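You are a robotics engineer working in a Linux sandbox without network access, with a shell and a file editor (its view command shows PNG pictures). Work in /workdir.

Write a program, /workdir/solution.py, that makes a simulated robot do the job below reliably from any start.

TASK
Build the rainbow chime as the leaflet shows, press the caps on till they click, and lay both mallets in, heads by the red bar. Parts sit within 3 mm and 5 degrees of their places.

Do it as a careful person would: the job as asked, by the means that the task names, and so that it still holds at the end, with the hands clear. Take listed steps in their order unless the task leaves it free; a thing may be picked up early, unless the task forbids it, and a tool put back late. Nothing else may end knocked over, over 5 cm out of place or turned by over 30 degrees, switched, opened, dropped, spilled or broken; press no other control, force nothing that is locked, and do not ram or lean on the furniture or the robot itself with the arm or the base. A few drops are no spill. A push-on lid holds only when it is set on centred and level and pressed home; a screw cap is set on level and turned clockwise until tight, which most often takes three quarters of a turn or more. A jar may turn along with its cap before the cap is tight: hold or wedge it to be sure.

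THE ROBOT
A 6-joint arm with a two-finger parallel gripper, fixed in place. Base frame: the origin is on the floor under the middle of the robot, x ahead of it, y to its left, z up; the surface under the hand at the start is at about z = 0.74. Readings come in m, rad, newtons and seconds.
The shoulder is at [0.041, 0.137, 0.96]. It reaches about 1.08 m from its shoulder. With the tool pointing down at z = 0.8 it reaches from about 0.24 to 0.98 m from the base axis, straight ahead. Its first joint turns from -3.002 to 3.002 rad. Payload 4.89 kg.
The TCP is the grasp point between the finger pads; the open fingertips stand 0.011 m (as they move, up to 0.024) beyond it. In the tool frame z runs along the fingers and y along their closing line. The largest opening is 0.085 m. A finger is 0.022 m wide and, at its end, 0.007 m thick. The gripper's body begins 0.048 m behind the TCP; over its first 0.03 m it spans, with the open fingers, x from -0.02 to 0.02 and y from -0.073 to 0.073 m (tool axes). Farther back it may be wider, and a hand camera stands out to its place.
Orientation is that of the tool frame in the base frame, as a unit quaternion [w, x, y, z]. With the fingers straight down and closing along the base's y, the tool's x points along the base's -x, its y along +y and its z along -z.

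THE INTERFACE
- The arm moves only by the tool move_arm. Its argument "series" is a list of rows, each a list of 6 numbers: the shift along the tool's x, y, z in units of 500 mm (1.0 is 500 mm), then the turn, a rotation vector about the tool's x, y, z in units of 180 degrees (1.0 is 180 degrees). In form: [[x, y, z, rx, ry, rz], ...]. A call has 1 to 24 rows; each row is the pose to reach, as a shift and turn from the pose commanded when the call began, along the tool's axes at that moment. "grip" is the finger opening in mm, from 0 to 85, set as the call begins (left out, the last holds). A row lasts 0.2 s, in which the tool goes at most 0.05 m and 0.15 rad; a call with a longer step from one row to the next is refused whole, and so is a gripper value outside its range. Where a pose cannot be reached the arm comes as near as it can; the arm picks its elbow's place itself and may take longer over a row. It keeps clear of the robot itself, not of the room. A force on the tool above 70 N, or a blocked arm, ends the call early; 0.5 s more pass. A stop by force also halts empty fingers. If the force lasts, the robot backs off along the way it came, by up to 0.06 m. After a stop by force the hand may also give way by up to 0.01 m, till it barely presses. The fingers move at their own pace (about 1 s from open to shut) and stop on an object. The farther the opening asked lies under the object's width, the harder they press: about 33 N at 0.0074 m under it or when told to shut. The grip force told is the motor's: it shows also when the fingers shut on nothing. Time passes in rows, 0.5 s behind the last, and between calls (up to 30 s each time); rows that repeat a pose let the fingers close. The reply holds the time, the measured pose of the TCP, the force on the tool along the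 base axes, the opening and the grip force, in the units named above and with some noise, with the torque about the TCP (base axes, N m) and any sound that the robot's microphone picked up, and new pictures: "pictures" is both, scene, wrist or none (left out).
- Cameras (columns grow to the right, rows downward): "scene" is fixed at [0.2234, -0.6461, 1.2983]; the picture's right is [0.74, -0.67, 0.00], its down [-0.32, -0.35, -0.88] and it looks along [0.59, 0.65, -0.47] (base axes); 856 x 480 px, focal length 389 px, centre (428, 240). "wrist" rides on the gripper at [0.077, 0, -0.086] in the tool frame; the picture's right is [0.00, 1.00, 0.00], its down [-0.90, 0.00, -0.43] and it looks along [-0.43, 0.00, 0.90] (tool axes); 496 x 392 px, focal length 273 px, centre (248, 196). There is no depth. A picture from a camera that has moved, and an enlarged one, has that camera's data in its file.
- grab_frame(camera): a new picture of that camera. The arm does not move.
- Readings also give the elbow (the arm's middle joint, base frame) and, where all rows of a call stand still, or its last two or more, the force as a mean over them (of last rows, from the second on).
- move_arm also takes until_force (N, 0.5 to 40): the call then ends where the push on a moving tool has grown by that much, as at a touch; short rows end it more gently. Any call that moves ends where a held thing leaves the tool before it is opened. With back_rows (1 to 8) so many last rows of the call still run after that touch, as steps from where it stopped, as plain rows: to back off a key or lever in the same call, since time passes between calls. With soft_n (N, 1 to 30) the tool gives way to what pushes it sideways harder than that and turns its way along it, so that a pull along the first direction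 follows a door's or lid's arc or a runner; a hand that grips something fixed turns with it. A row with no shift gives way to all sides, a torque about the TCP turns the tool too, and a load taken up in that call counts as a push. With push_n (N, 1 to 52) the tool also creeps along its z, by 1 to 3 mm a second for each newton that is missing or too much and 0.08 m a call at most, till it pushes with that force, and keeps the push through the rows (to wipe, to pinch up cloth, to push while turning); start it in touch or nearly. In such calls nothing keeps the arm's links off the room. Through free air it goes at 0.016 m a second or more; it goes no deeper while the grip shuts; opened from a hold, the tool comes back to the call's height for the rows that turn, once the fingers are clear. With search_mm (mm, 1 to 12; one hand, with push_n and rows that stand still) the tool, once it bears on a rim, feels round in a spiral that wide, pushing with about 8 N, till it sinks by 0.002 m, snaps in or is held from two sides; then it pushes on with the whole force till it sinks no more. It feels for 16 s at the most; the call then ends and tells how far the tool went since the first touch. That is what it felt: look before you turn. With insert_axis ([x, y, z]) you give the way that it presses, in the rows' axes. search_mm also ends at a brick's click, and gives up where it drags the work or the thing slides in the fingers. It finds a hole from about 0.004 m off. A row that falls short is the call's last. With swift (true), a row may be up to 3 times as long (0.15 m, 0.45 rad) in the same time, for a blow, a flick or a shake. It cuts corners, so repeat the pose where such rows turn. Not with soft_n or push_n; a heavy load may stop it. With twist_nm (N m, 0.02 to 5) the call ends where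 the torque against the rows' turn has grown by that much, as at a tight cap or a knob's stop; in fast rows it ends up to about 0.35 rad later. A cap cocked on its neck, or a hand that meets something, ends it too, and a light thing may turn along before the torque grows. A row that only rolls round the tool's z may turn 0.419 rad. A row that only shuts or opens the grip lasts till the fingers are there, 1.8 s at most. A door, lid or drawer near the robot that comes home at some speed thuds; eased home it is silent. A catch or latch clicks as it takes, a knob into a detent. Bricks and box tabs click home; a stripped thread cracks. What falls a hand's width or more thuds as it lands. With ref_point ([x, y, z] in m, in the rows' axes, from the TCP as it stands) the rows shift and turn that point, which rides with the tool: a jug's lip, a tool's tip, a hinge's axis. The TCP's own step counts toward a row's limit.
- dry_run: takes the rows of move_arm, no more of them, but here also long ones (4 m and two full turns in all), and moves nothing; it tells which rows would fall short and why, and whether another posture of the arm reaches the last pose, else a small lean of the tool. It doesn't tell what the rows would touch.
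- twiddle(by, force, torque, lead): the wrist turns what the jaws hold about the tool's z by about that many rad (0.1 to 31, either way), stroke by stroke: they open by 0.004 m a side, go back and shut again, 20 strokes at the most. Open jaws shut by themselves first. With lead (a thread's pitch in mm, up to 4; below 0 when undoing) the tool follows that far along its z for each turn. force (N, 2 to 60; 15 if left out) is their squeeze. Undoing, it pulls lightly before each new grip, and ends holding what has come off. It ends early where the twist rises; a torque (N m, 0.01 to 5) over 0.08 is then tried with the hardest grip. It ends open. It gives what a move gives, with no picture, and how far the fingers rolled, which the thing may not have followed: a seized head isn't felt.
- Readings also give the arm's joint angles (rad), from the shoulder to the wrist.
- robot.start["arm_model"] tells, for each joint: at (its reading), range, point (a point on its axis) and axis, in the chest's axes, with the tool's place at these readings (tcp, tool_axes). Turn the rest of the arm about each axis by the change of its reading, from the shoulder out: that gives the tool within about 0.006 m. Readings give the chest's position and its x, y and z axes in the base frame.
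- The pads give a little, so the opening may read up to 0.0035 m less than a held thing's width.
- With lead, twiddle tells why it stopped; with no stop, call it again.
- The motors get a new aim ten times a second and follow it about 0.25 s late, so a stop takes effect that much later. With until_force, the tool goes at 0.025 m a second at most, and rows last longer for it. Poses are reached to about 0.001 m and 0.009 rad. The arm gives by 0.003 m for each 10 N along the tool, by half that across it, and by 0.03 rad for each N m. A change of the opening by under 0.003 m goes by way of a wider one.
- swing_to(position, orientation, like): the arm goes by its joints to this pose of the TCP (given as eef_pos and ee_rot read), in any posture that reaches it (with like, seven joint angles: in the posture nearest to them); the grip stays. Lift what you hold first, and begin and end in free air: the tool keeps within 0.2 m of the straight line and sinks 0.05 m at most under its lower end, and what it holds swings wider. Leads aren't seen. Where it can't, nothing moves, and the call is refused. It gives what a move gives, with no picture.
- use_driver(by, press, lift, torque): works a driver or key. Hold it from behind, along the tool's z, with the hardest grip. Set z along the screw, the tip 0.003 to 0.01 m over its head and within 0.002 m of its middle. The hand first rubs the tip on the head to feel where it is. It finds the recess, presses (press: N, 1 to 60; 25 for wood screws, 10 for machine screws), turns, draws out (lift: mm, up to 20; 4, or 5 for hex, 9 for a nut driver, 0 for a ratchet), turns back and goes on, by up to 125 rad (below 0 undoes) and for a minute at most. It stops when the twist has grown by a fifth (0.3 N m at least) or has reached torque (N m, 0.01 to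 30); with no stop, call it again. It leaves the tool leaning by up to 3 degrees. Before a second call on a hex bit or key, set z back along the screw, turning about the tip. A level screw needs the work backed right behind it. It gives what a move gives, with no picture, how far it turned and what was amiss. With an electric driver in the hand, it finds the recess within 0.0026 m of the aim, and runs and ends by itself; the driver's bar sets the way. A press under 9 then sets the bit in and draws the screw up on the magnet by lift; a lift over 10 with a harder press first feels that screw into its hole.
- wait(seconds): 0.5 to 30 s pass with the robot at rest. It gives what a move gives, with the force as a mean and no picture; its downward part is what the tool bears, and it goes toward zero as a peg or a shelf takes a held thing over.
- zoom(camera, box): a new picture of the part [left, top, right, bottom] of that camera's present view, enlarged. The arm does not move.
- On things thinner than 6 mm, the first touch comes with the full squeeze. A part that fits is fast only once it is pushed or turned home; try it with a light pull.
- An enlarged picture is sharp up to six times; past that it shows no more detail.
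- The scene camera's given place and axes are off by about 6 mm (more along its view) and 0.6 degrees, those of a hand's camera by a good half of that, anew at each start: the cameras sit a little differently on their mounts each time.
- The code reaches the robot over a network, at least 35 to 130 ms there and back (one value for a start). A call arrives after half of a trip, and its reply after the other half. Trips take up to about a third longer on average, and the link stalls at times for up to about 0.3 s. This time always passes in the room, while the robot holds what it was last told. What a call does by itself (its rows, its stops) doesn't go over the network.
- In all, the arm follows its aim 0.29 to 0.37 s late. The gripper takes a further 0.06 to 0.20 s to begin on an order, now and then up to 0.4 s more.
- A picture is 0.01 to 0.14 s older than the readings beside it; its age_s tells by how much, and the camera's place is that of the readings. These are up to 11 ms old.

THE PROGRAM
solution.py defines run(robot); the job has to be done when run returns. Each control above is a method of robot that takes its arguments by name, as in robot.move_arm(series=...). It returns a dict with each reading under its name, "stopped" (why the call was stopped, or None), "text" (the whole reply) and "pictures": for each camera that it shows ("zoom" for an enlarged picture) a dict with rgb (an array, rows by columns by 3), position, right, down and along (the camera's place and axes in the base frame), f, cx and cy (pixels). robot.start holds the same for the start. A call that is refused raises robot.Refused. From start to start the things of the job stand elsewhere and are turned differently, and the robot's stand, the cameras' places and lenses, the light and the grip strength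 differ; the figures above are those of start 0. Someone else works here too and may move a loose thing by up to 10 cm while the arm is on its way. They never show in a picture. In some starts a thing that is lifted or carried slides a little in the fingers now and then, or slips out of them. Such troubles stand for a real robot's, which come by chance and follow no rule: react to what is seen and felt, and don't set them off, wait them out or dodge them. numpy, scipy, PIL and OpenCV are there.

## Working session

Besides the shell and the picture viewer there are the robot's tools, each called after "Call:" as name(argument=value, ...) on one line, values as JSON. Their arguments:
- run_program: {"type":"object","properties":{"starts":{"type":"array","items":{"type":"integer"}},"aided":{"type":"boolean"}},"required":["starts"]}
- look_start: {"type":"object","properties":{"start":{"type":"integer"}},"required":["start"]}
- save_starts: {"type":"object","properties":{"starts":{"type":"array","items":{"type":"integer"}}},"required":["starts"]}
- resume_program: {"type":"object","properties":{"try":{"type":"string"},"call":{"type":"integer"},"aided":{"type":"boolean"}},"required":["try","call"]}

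Start 0 reads:
clock: 0.0
eef_pos: [0.5376, 0.2013, 1.0494]
ee_rot: [0.0, 0.0, 1.0, 0.0]
ft_force: [-0.2, 0.4, 0.0]
moment: [-0.01, -0.02, 0.02]
width: 0.0853
grip_force: 0.0
joint angles: [0.138, 0.047, 0.0, 1.763, 1.81, 1.571, 0.138]
elbow: [0.0803, 0.0091, 1.3845]
chest position: [-0.0, -0.0002, 0.9599]
chest axes: [[1.0, 0.0, 0.0], [0.0, 1.0, 0.0], [0.0, 0.0, 1.0]]
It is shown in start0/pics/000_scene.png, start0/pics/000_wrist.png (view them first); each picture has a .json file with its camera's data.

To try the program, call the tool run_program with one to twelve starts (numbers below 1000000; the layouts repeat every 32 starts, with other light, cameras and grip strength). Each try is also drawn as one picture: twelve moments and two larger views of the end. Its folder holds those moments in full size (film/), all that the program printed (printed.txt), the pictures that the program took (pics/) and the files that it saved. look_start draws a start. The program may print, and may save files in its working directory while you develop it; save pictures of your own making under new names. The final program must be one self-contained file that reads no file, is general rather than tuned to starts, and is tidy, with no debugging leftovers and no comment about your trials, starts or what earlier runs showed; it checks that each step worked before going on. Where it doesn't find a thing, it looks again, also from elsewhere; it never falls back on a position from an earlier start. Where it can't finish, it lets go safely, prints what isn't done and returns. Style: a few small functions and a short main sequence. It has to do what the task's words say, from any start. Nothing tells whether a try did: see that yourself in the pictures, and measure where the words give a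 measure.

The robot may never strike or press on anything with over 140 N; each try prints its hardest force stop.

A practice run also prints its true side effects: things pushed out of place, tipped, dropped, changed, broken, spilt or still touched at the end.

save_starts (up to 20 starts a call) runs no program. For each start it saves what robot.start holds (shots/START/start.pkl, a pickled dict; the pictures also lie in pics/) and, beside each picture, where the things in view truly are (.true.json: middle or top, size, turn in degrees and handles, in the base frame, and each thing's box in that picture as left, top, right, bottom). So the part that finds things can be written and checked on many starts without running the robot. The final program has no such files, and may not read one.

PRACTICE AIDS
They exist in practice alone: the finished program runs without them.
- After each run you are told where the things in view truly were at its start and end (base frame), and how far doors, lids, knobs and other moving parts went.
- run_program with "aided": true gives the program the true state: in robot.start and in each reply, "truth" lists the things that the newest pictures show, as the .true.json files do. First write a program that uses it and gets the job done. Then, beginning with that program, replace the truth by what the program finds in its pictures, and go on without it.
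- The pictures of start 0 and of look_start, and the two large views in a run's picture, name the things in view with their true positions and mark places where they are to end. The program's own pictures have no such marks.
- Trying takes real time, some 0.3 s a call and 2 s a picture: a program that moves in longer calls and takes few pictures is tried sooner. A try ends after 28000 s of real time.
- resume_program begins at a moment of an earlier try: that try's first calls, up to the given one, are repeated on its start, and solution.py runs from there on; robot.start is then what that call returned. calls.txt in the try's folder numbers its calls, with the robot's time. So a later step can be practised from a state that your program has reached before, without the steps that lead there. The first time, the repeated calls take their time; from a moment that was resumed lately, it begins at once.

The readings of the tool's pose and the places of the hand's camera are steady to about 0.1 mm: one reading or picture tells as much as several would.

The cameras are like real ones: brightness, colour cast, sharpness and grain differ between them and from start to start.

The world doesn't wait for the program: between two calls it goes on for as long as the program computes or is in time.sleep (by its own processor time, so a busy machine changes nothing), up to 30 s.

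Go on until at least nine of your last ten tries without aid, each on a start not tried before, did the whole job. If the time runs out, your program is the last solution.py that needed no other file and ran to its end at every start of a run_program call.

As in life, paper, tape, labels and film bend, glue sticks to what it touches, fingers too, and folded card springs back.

```bash
cd /workdir; ls -laR . | head -50; cat start0/pics/*.json; nproc; free -g; python3 -c "import cv2, scipy, numpy; print(cv2.__version__, scipy.__version__, numpy.__version__)"; pip list 2>/dev/null
```

```text
.:
total 16
drwxr-xr-x  4 agent agent 4096 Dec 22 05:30 .
drwxr-xr-x 22 root  root  4096 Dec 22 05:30 ..
drwxr-xr-x  2 agent agent 4096 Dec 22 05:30 pics
drwxr-xr-x  3 agent agent 4096 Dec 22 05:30 start0

./pics:
total 8
drwxr-xr-x 2 agent agent 4096 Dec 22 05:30 .
drwxr-xr-x 4 agent agent 4096 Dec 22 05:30 ..

./start0:
total 12
drwxr-xr-x 3 agent agent 4096 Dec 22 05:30 .
drwxr-xr-x 4 agent agent 4096 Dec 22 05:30 ..
drwxr-xr-x 2 agent agent 4096 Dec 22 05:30 pics

./start0/pics:
total 824
drwxr-xr-x 2 agent agent   4096 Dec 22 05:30 .
drwxr-xr-x 3 agent agent   4096 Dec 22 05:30 ..
-rw-r--r-- 1 agent agent    198 Jan  1  1970 000_scene.json
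-rw-r--r-- 1 agent agent 565147 Jan  1  1970 000_scene.png
-rw-r--r-- 1 agent agent    196 Jan  1  1970 000_wrist.json
-rw-r--r-- 1 agent agent 261147 Jan  1  1970 000_wrist.png
{"position": [0.2234, -0.6461, 1.2983], "right": [0.7416, -0.6708, 0.0], "down": [-0.3181, -0.3517, -0.8804], "along": [0.5906, 0.653, -0.4742], "f": 389.3, "cx": 428.0, "cy": 240.0, "age_s": 0.023}{"position": [0.4615, 0.202, 1.1369], "right": [0.0004, 1.0, -0.0001], "down": [0.9032, -0.0004, 0.4295], "along": [0.4295, -0.0002, -0.9032], "f": 273.2, "cx": 248.0, "cy": 196.0, "age_s": 0.036}2
               total        used        free      shared  buff/cache   available
Mem:               3           0           3           0           0           3
Swap:              0           0           0
4.12.0 1.16.1 2.3.5
```

View /workdir/start0/pics/000_scene.png

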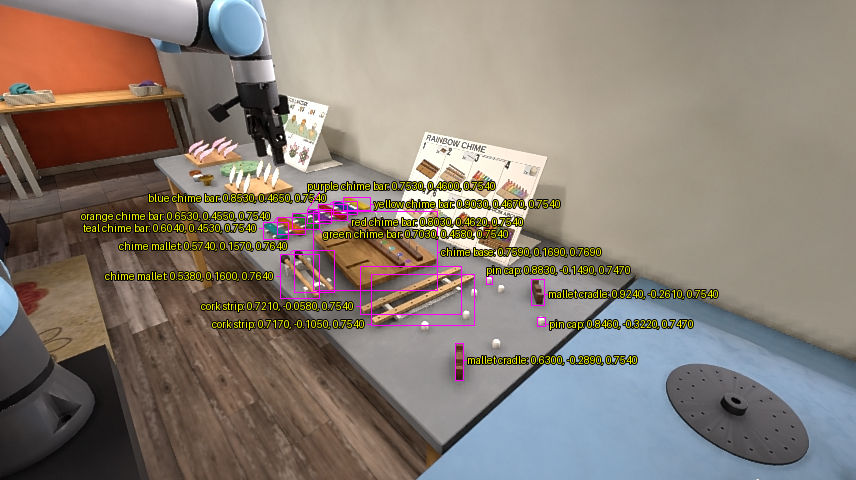

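View /workdir/start0/pics/000_wrist.png

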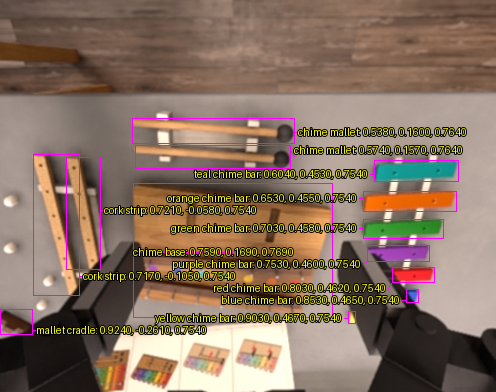

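Call:
save_starts(starts=[0,1,2,3,4,5,6,7,8,9,10,11,12,13,14,15])

```text
shots/0: start.pkl, pics/000_scene.true.json, pics/000_wrist.true.json
shots/1: start.pkl, pics/000_scene.true.json, pics/000_wrist.true.json
shots/2: start.pkl, pics/000_scene.true.json, pics/000_wrist.true.json
shots/3: start.pkl, pics/000_scene.true.json, pics/000_wrist.true.json
shots/4: start.pkl, pics/000_scene.true.json, pics/000_wrist.true.json
shots/5: start.pkl, pics/000_scene.true.json, pics/000_wrist.true.json
shots/6: start.pkl, pics/000_scene.true.json, pics/000_wrist.true.json
shots/7: start.pkl, pics/000_scene.true.json, pics/000_wrist.true.json
shots/8: start.pkl, pics/000_scene.true.json, pics/000_wrist.true.json
shots/9: start.pkl, pics/000_scene.true.json, pics/000_wrist.true.json
shots/10: start.pkl, pics/000_scene.true.json, pics/000_wrist.true.json
shots/11: start.pkl, pics/000_scene.true.json, pics/000_wrist.true.json
shots/12: start.pkl, pics/000_scene.true.json, pics/000_wrist.true.json
shots/13: start.pkl, pics/000_scene.true.json, pics/000_wrist.true.json
shots/14: start.pkl, pics/000_scene.true.json, pics/000_wrist.true.json
shots/15: start.pkl, pics/000_scene.true.json, pics/000_wrist.true.json
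```

```bash
cd /workdir; ls -R shots | head -30; cat shots/0/pics/*scene.true.json; python3 -c "
import pickle
d=pickle.load(open('shots/0/start.pkl','rb'))
for k,v in d.items():
    if k!='pictures': print(k, v)
"
```

```text
shots:
0
1
10
11
12
13
14
15
2
3
4
5
6
7
8
9

shots/0:
pics
start.pkl

shots/0/pics:
000_scene.json
000_scene.png
000_scene.true.json
000_wrist.json
000_wrist.png
000_wrist.true.json

{"time_s": 0.0, "things": [{"name": "chime base", "centre": [0.759, 0.169, 0.769], "size": [0.31, 0.23, 0.057], "yaw": -98.0, "tilt": 0, "foot_top_z": [0.74, 0.797], "box": [313, 211, 437, 290]}, {"name": "cork strip", "centre": [0.721, -0.058, 0.754], "size": [0.28, 0.016, 0.008], "yaw": -5.0, "tilt": 0, "foot_top_z": [0.75, 0.758], "box": [360, 266, 461, 314]}, {"name": "cork strip", "centre": [0.717, -0.105, 0.754], "size": [0.28, 0.016, 0.008], "yaw": -5.0, "tilt": 0, "foot_top_z": [0.75, 0.758], "box": [371, 274, 474, 325]}, {"name": "red chime bar", "centre": [0.803, 0.462, 0.754], "size": [0.141, 0.025, 0.008], "yaw": -87.0, "tilt": 0, "foot_top_z": [0.75, 0.758], "box": [318, 204, 347, 220]}, {"name": "orange chime bar", "centre": [0.653, 0.455, 0.754], "size": [0.135, 0.025, 0.008], "yaw": -87.0, "tilt": 0, "foot_top_z": [0.75, 0.758], "box": [277, 217, 305, 234]}, {"name": "yellow chime bar", "centre": [0.903, 0.467, 0.754], "size": [0.128, 0.025, 0.008], "yaw": -87.0, "tilt": 0, "foot_top_z": [0.75, 0.758], "box": [343, 197, 370, 210]}, {"name": "green chime bar", "centre": [0.703, 0.458, 0.754], "size": [0.121, 0.025, 0.008], "yaw": -87.0, "tilt": 0, "foot_top_z": [0.75, 0.758], "box": [292, 213, 319, 229]}, {"name": "teal chime bar", "centre": [0.604, 0.453, 0.754], "size": [0.115, 0.025, 0.008], "yaw": -87.0, "tilt": 0, "foot_top_z": [0.75, 0.758], "box":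 [263, 222, 288, 239]}, {"name": "blue chime bar", "centre": [0.853, 0.465, 0.754], "size": [0.108, 0.025, 0.008], "yaw": -87.0, "tilt": 0, "foot_top_z": [0.75, 0.758], "box": [333, 201, 357, 214]}, {"name": "purple chime bar", "centre": [0.753, 0.46, 0.754], "size": [0.101, 0.025, 0.008], "yaw": -87.0, "tilt": 0, "foot_top_z": [0.75, 0.758], "box": [307, 209, 331, 223]}, {"name": "mallet cradle", "centre": [0.63, -0.289, 0.754], "size": [0.014, 0.064, 0.028], "yaw": 133.0, "tilt": 0, "foot_top_z": [0.74, 0.767], "box": [455, 343, 463, 380]}, {"name": "mallet cradle", "centre": [0.924, -0.261, 0.754], "size": [0.014, 0.064, 0.028], "yaw": -45.0, "tilt": 0, "foot_top_z": [0.74, 0.767], "box": [531, 279, 544, 305]}, {"name": "chime mallet", "centre": [0.538, 0.16, 0.764], "size": [0.215, 0.024, 0.025], "yaw": -95.0, "tilt": 15, "foot_top_z": [0.749, 0.779], "box": [280, 254, 319, 298]}, {"name": "chime mallet", "centre": [0.574, 0.157, 0.764], "size": [0.215, 0.024, 0.025], "yaw": -95.0, "tilt": 15, "foot_top_z": [0.749, 0.779], "box": [294, 250, 334, 292]}, {"name": "pin cap", "centre": [0.883, -0.149, 0.747], "size": [0.015, 0.015, 0.015], "yaw": 121.0, "tilt": 0, "foot_top_z": [0.74, 0.755], "box": [486, 276, 492, 284]}, {"name": "pin cap", "centre": [0.846, -0.322, 0.747], "size": [0.015, 0.015, 0.015], "yaw": 119.0, "tilt": 0, "foot_top_z": [0.74, 0.755], "box": [537, 317, 545, 326]}]}stopped None
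text clock: 0.0
eef_pos: [0.5376, 0.2013, 1.0494]
ee_rot: [0.0, 0.0, 1.0, 0.0]
ft_force: [-0.2, 0.4, 0.0]
moment: [-0.01, -0.02, 0.02]
width: 0.0853
grip_force: 0.0
joint angles: [0.138, 0.047, 0.0, 1.763, 1.81, 1.571, 0.138]
elbow: [0.0803, 0.0091, 1.3845]
chest position: [-0.0, -0.0002, 0.9599]
chest axes: [[1.0, 0.0, 0.0], [0.0, 1.0, 0.0], [0.0, 0.0, 1.0]]
clock 0.0
eef_pos [0.5376, 0.2013, 1.0494]
ee_rot [0.0, 0.0, 1.0, 0.0]
ft_force [-0.2, 0.4, 0.0]
moment [-0.01, -0.02, 0.02]
width 0.0853
grip_force 0.0
joint angles [0.138, 0.047, 0.0, 1.763, 1.81, 1.571, 0.138]
elbow [0.0803, 0.0091, 1.3845]
chest position [-0.0, -0.0002, 0.9599]
chest axes [[1.0, 0.0, 0.0], [0.0, 1.0, 0.0], [0.0, 0.0, 1.0]]
arm_model {'at': [0.13753, 0.04677, 0.0, 1.76366, 1.8106, 1.57062, 0.13753], 'range': [[-2.96706, 2.96706], [-1.65806, 1.95477], [0.0, 0.0], [0.03491, 2.86234], [-1.15192, 4.76475], [-2.96706, 2.96706], [-3.05433, 3.05433]], 'point': [[0.06, 0.0, 0.0], [0.0411, 0.1367, 0.0], [0.0411, 0.1367, 0.0], [0.0788, 0.0097, 0.4245], [0.456, 0.0619, 0.3315], [0.4386, 0.1877, 0.3315], [0.5376, 0.2014, 0.2315]], 'axis': [[0.0, 0.0, 1.0], [-0.137, 0.9906, 0.0], [0.0, 0.0, 0.0], [-0.137, 0.9906, 0.0], [0.137, -0.9906, 0.0], [-0.9906, -0.137, -0.0001], [0.0001, 0.0002, -1.0]], 'slides': [False, False, False, False, False, False, False], 'tcp': [0.5376, 0.2014, 0.0895], 'tool_axes': [[-1.0, 0.0001, -0.0001], [0.0001, 1.0, 0.0002], [0.0001, 0.0002, -1.0]]}
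```

```bash
cd /workdir; cat > solution.py <<'EOF'
import numpy as np
def run(robot):
    r = robot.zoom(camera="scene", box=[385,120,565,270])
    print(r["text"])
    r = robot.zoom(camera="scene", box=[410,125,490,205])
    r = robot.zoom(camera="scene", box=[470,135,550,215])
    r = robot.zoom(camera="scene", box=[390,180,470,260])
    r = robot.zoom(camera="scene", box=[450,190,530,270])
    r = robot.zoom(camera="scene", box=[300,200,450,300])
    r = robot.zoom(camera="scene", box=[350,250,560,390])
    r = robot.zoom(camera="wrist", box=[80,300,300,392])
    r = robot.zoom(camera="wrist", box=[120,100,340,320])
    print(r["pictures"]["zoom"].keys(), r["pictures"]["zoom"]["rgb"].shape)
EOF
python3 - <<'EOF'
import json,glob
for s in range(16):
    print('start',s)
    seen={}
    for c in ('scene','wrist'):
        d=json.load(open(f'/workdir/shots/{s}/pics/000_{c}.true.json'))
        for t in d['things']:
            seen[(t['name'],tuple(t['centre']))]=t
    for t in seen.values():
        print('  ',t['name'],t['centre'],t['size'],t['yaw'],t['tilt'],t['foot_top_z'], {k:v for k,v in t.items() if k not in ('name','centre','size','yaw','tilt','foot_top_z','box')} or '')
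    if s==3: break
EOF
```

```text
start 0
   chime base [0.759, 0.169, 0.769] [0.31, 0.23, 0.057] -98.0 0 [0.74, 0.797] 
   cork strip [0.721, -0.058, 0.754] [0.28, 0.016, 0.008] -5.0 0 [0.75, 0.758] 
   cork strip [0.717, -0.105, 0.754] [0.28, 0.016, 0.008] -5.0 0 [0.75, 0.758] 
   red chime bar [0.803, 0.462, 0.754] [0.141, 0.025, 0.008] -87.0 0 [0.75, 0.758] 
   orange chime bar [0.653, 0.455, 0.754] [0.135, 0.025, 0.008] -87.0 0 [0.75, 0.758] 
   yellow chime bar [0.903, 0.467, 0.754] [0.128, 0.025, 0.008] -87.0 0 [0.75, 0.758] 
   green chime bar [0.703, 0.458, 0.754] [0.121, 0.025, 0.008] -87.0 0 [0.75, 0.758] 
   teal chime bar [0.604, 0.453, 0.754] [0.115, 0.025, 0.008] -87.0 0 [0.75, 0.758] 
   blue chime bar [0.853, 0.465, 0.754] [0.108, 0.025, 0.008] -87.0 0 [0.75, 0.758] 
   purple chime bar [0.753, 0.46, 0.754] [0.101, 0.025, 0.008] -87.0 0 [0.75, 0.758] 
   mallet cradle [0.63, -0.289, 0.754] [0.014, 0.064, 0.028] 133.0 0 [0.74, 0.767] 
   mallet cradle [0.924, -0.261, 0.754] [0.014, 0.064, 0.028] -45.0 0 [0.74, 0.767] 
   chime mallet [0.538, 0.16, 0.764] [0.215, 0.024, 0.025] -95.0 15 [0.749, 0.779] 
   chime mallet [0.574, 0.157, 0.764] [0.215, 0.024, 0.025] -95.0 15 [0.749, 0.779] 
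   pin cap [0.883, -0.149, 0.747] [0.015, 0.015, 0.015] 121.0 0 [0.74, 0.755] 
   pin cap [0.846, -0.322, 0.747] [0.015, 0.015, 0.015] 119.0 0 [0.74, 0.755] 
start 1
   chime base [0.766, 0.028, 0.769] [0.31, 0.23, 0.057] -86.0 0 [0.74, 0.797] 
   cork strip [0.723, -0.177, 0.754] [0.28, 0.016, 0.008] 1.0 0 [0.75, 0.758] 
   cork strip [0.724, -0.224, 0.754] [0.28, 0.016, 0.008] 1.0 0 [0.75, 0.758] 
   red chime bar [0.764, 0.316, 0.754] [0.141, 0.025, 0.008] -104.0 0 [0.75, 0.758] 
   orange chime bar [0.618, 0.351, 0.754] [0.135, 0.025, 0.008] -104.0 0 [0.75, 0.758] 
   yellow chime bar [0.861, 0.292, 0.754] [0.128, 0.025, 0.008] -104.0 0 [0.75, 0.758] 
   green chime bar [0.667, 0.34, 0.754] [0.121, 0.025, 0.008] -104.0 0 [0.75, 0.758] 
   teal chime bar [0.57, 0.363, 0.754] [0.115, 0.025, 0.008] -104.0 0 [0.75, 0.758] 
   blue chime bar [0.813, 0.304, 0.754] [0.108, 0.025, 0.008] -104.0 0 [0.75, 0.758] 
   purple chime bar [0.716, 0.328, 0.754] [0.101, 0.025, 0.008] -104.0 0 [0.75, 0.758] 
   mallet cradle [0.859, -0.352, 0.754] [0.014, 0.064, 0.028] 50.0 0 [0.74, 0.767] 
   mallet cradle [0.746, -0.461, 0.754] [0.014, 0.064, 0.028] 47.0 0 [0.74, 0.767] 
   chime mallet [0.564, -0.002, 0.764] [0.215, 0.024, 0.025] -86.0 15 [0.749, 0.779] 
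   chime mallet [0.601, 0.0, 0.764] [0.215, 0.024, 0.025] -86.0 15 [0.749, 0.779] 
   pin cap [0.86, -0.288, 0.747] [0.015, 0.015, 0.015] 79.0 0 [0.74, 0.755] 
   pin cap [0.854, -0.415, 0.747] [0.015, 0.015, 0.015] -147.0 0 [0.74, 0.755] 
start 2
   chime base [0.769, 0.124, 0.769] [0.31, 0.23, 0.057] 88.0 0 [0.74, 0.797] 
   cork strip [0.739, -0.109, 0.754] [0.28, 0.016, 0.008] 12.0 0 [0.75, 0.758] 
   cork strip [0.749, -0.155, 0.754] [0.28, 0.016, 0.008] 12.0 0 [0.75, 0.758] 
   red chime bar [0.802, 0.398, 0.754] [0.141, 0.025, 0.008] -82.0 0 [0.75, 0.758] 
   orange chime bar [0.654, 0.377, 0.754] [0.135, 0.025, 0.008] -82.0 0 [0.75, 0.758] 
   yellow chime bar [0.901, 0.412, 0.754] [0.128, 0.025, 0.008] -82.0 0 [0.75, 0.758] 
   green chime bar [0.703, 0.384, 0.754] [0.121, 0.025, 0.008] -82.0 0 [0.75, 0.758] 
   teal chime bar [0.604, 0.37, 0.754] [0.115, 0.025, 0.008] -82.0 0 [0.75, 0.758] 
   blue chime bar [0.852, 0.405, 0.754] [0.108, 0.025, 0.008] -82.0 0 [0.75, 0.758] 
   purple chime bar [0.753, 0.391, 0.754] [0.101, 0.025, 0.008] -82.0 0 [0.75, 0.758] 
   mallet cradle [0.573, -0.274, 0.754] [0.014, 0.064, 0.028] 39.0 0 [0.74, 0.767] 
   mallet cradle [0.806, -0.347, 0.754] [0.014, 0.064, 0.028] 22.0 0 [0.74, 0.767] 
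   chime mallet [0.58, 0.135, 0.764] [0.215, 0.024, 0.025] -89.0 15 [0.749, 0.779] 
   chime mallet [0.616, 0.136, 0.764] [0.215, 0.024, 0.025] -89.0 15 [0.749, 0.779] 
   pin cap [0.767, -0.23, 0.747] [0.015, 0.015, 0.015] 61.0 0 [0.74, 0.755] 
   pin cap [0.76, -0.278, 0.747] [0.015, 0.015, 0.015] 97.0 0 [0.74, 0.755] 
start 3
   chime base [0.725, 0.091, 0.769] [0.31, 0.23, 0.057] -89.0 0 [0.74, 0.797] 
   cork strip [0.684, -0.113, 0.754] [0.28, 0.016, 0.008] 1.0 0 [0.75, 0.758] 
   cork strip [0.685, -0.16, 0.754] [0.28, 0.016, 0.008] 1.0 0 [0.75, 0.758] 
   red chime bar [0.775, 0.4, 0.754] [0.141, 0.025, 0.008] -97.0 0 [0.75, 0.758] 
   orange chime bar [0.626, 0.418, 0.754] [0.135, 0.025, 0.008] -97.0 0 [0.75, 0.758] 
   yellow chime bar [0.874, 0.389, 0.754] [0.128, 0.025, 0.008] -97.0 0 [0.75, 0.758] 
   green chime bar [0.676, 0.412, 0.754] [0.121, 0.025, 0.008] -97.0 0 [0.75, 0.758] 
   teal chime bar [0.576, 0.423, 0.754] [0.115, 0.025, 0.008] -97.0 0 [0.75, 0.758] 
   blue chime bar [0.825, 0.395, 0.754] [0.108, 0.025, 0.008] -97.0 0 [0.75, 0.758] 
   purple chime bar [0.725, 0.406, 0.754] [0.101, 0.025, 0.008] -97.0 0 [0.75, 0.758] 
   mallet cradle [0.514, -0.178, 0.754] [0.014, 0.064, 0.028] -175.0 0 [0.74, 0.767] 
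   mallet cradle [0.637, -0.279, 0.754] [0.014, 0.064, 0.028] -121.0 0 [0.74, 0.767] 
   chime mallet [0.496, 0.104, 0.764] [0.215, 0.024, 0.025] -98.0 15 [0.749, 0.779] 
   chime mallet [0.532, 0.099, 0.764] [0.215, 0.024, 0.025] -98.0 15 [0.749, 0.779] 
   pin cap [0.871, -0.076, 0.747] [0.015, 0.015, 0.015] 119.0 0 [0.74, 0.755] 
   pin cap [0.874, -0.188, 0.747] [0.015, 0.015, 0.015] 67.0 0 [0.74, 0.755] 
```

Call:
run_program(starts=[0], aided=true)

```text
start 0: the program ran to its end; ended at 1 s after 9 calls; force stops 0; side effects: none; picture: runs/002_start0/film.png
truly, at the start (base frame, m): chime base middle [0.759, 0.169, 0.769], turned -98.0 degrees; cork strip middle [0.721, -0.058, 0.754], turned -5.0 degrees; cork strip middle [0.717, -0.105, 0.754], turned -5.0 degrees; red chime bar middle [0.803, 0.462, 0.754], turned -87.0 degrees; orange chime bar middle [0.653, 0.455, 0.754], turned -87.0 degrees; yellow chime bar middle [0.903, 0.467, 0.754], turned -87.0 degrees; green chime bar middle [0.703, 0.458, 0.754], turned -87.0 degrees; teal chime bar middle [0.604, 0.453, 0.754], turned -87.0 degrees; blue chime bar middle [0.853, 0.465, 0.754], turned -87.0 degrees; purple chime bar middle [0.753, 0.46, 0.754], turned -87.0 degrees; mallet cradle middle [0.63, -0.289, 0.754], turned 133.0 degrees; mallet cradle middle [0.924, -0.261, 0.754], turned -45.0 degrees; chime mallet middle [0.538, 0.16, 0.764], turned -95.0 degrees; chime mallet middle [0.574, 0.157, 0.764], turned -95.0 degrees; pin cap middle [0.883, -0.149, 0.747], turned 121.0 degrees; pin cap middle [0.846, -0.322, 0.747], turned 119.0 degrees
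truly, at the end (base frame, m): chime base middle [0.759, 0.169, 0.769], turned -98.0 degrees; cork strip middle [0.721, -0.058, 0.754], turned -5.0 degrees; cork strip middle [0.717, -0.105, 0.754], turned -5.0 degrees; red chime bar middle [0.803, 0.462, 0.754], turned -87.0 degrees; orange chime bar middle [0.653, 0.455, 0.754], turned -87.0 degrees; yellow chime bar middle [0.903, 0.467, 0.754], turned -87.0 degrees; green chime bar middle [0.703, 0.458, 0.754], turned -87.0 degrees; teal chime bar middle [0.604, 0.453, 0.754], turned -87.0 degrees; blue chime bar middle [0.853, 0.465, 0.754], turned -87.0 degrees; purple chime bar middle [0.753, 0.46, 0.754], turned -87.0 degrees; mallet cradle middle [0.63, -0.289, 0.754], turned 133.0 degrees; mallet cradle middle [0.924, -0.261, 0.754], turned -45.0 degrees; chime mallet middle [0.538, 0.16, 0.764], turned -95.0 degrees; chime mallet middle [0.574, 0.157, 0.764], turned -95.0 degrees; pin cap middle [0.883, -0.149, 0.747], turned 121.0 degrees; pin cap middle [0.846, -0.322, 0.747], turned 119.0 degrees
3.20 times; it has an f, cx and cy of its own
dict_keys(['position', 'right', 'down', 'along', 'f', 'cx', 'cy', 'age_s', 'rgb']) (392, 496, 3)
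```

```bash
cd /workdir; ls -R runs/002_start0; cat runs/002_start0/calls.txt; cat runs/002_start0/printed.txt
```

```text
runs/002_start0:
calls.txt
film
film.png
pics
printed.txt
solution.py

runs/002_start0/film:
00_0s.png
01_0s.png
02_0s.png
03_0s.png
04_0s.png
05_0s.png
06_1s.png
07_1s.png
08_1s.png
09_1s.png
10_1s.png
11_1s.png

runs/002_start0/pics:
000_scene.json
000_scene.png
000_wrist.json
000_wrist.png
001_zoom.json
001_zoom.png
002_zoom.json
002_zoom.png
003_zoom.json
003_zoom.png
004_zoom.json
004_zoom.png
005_zoom.json
005_zoom.png
006_zoom.json
006_zoom.png
007_zoom.json
007_zoom.png
008_zoom.json
008_zoom.png
009_zoom.json
009_zoom.png
1 0.1 s zoom
2 0.2 s zoom
3 0.3 s zoom
4 0.4 s zoom
5 0.5 s zoom
6 0.6 s zoom
7 0.8 s zoom
8 0.8 s zoom
9 0.9 s zoom
3.20 times; it has an f, cx and cy of its own
dict_keys(['position', 'right', 'down', 'along', 'f', 'cx', 'cy', 'age_s', 'rgb']) (392, 496, 3)
```

View /workdir/runs/002_start0/pics/001_zoom.png

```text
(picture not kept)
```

View /workdir/runs/002_start0/pics/006_zoom.png

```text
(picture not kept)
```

View /workdir/runs/002_start0/pics/007_zoom.png

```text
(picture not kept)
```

View /workdir/runs/002_start0/film.png

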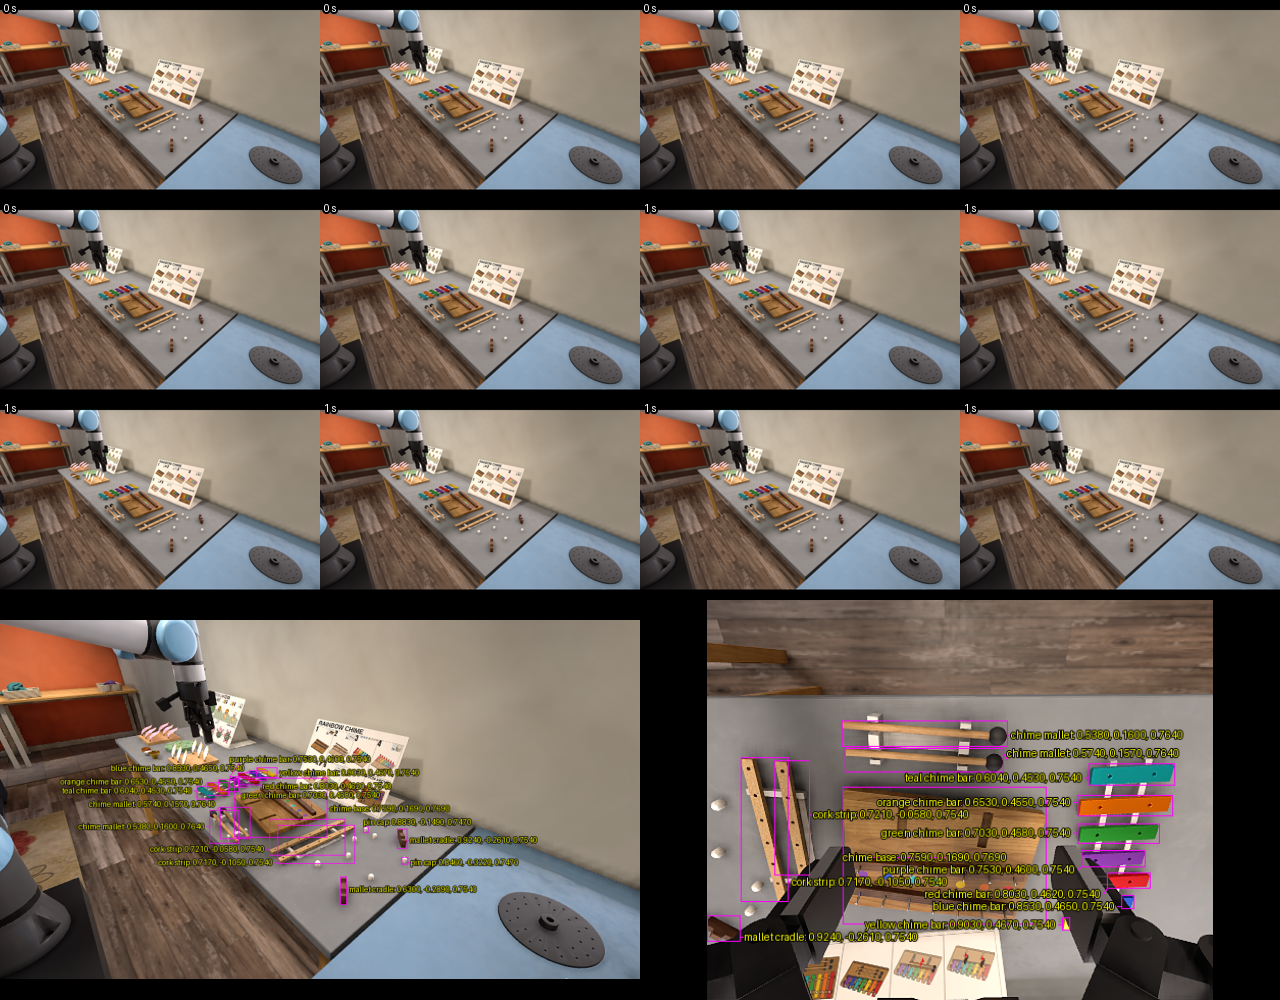

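View /workdir/runs/002_start0/pics/002_zoom.png

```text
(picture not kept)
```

View /workdir/runs/002_start0/pics/003_zoom.png

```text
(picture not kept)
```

View /workdir/runs/002_start0/pics/005_zoom.png

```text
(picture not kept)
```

```bash
cd /workdir; mkdir -p tmp; python3 - <<'EOF'
from PIL import Image
W=Image.new('RGB',(4*428,4*240))
V=Image.new('RGB',(4*400,4*316))
for s in range(16):
    W.paste(Image.open(f'shots/{s}/pics/000_scene.png').resize((428,240)),(s%4*428,s//4*240))
    V.paste(Image.open(f'shots/{s}/pics/000_wrist.png').resize((400,316)),(s%4*400,s//4*316))
W.save('tmp/scenes.png');V.save('tmp/wrists.png')
EOF
```

```text
(no output)
```

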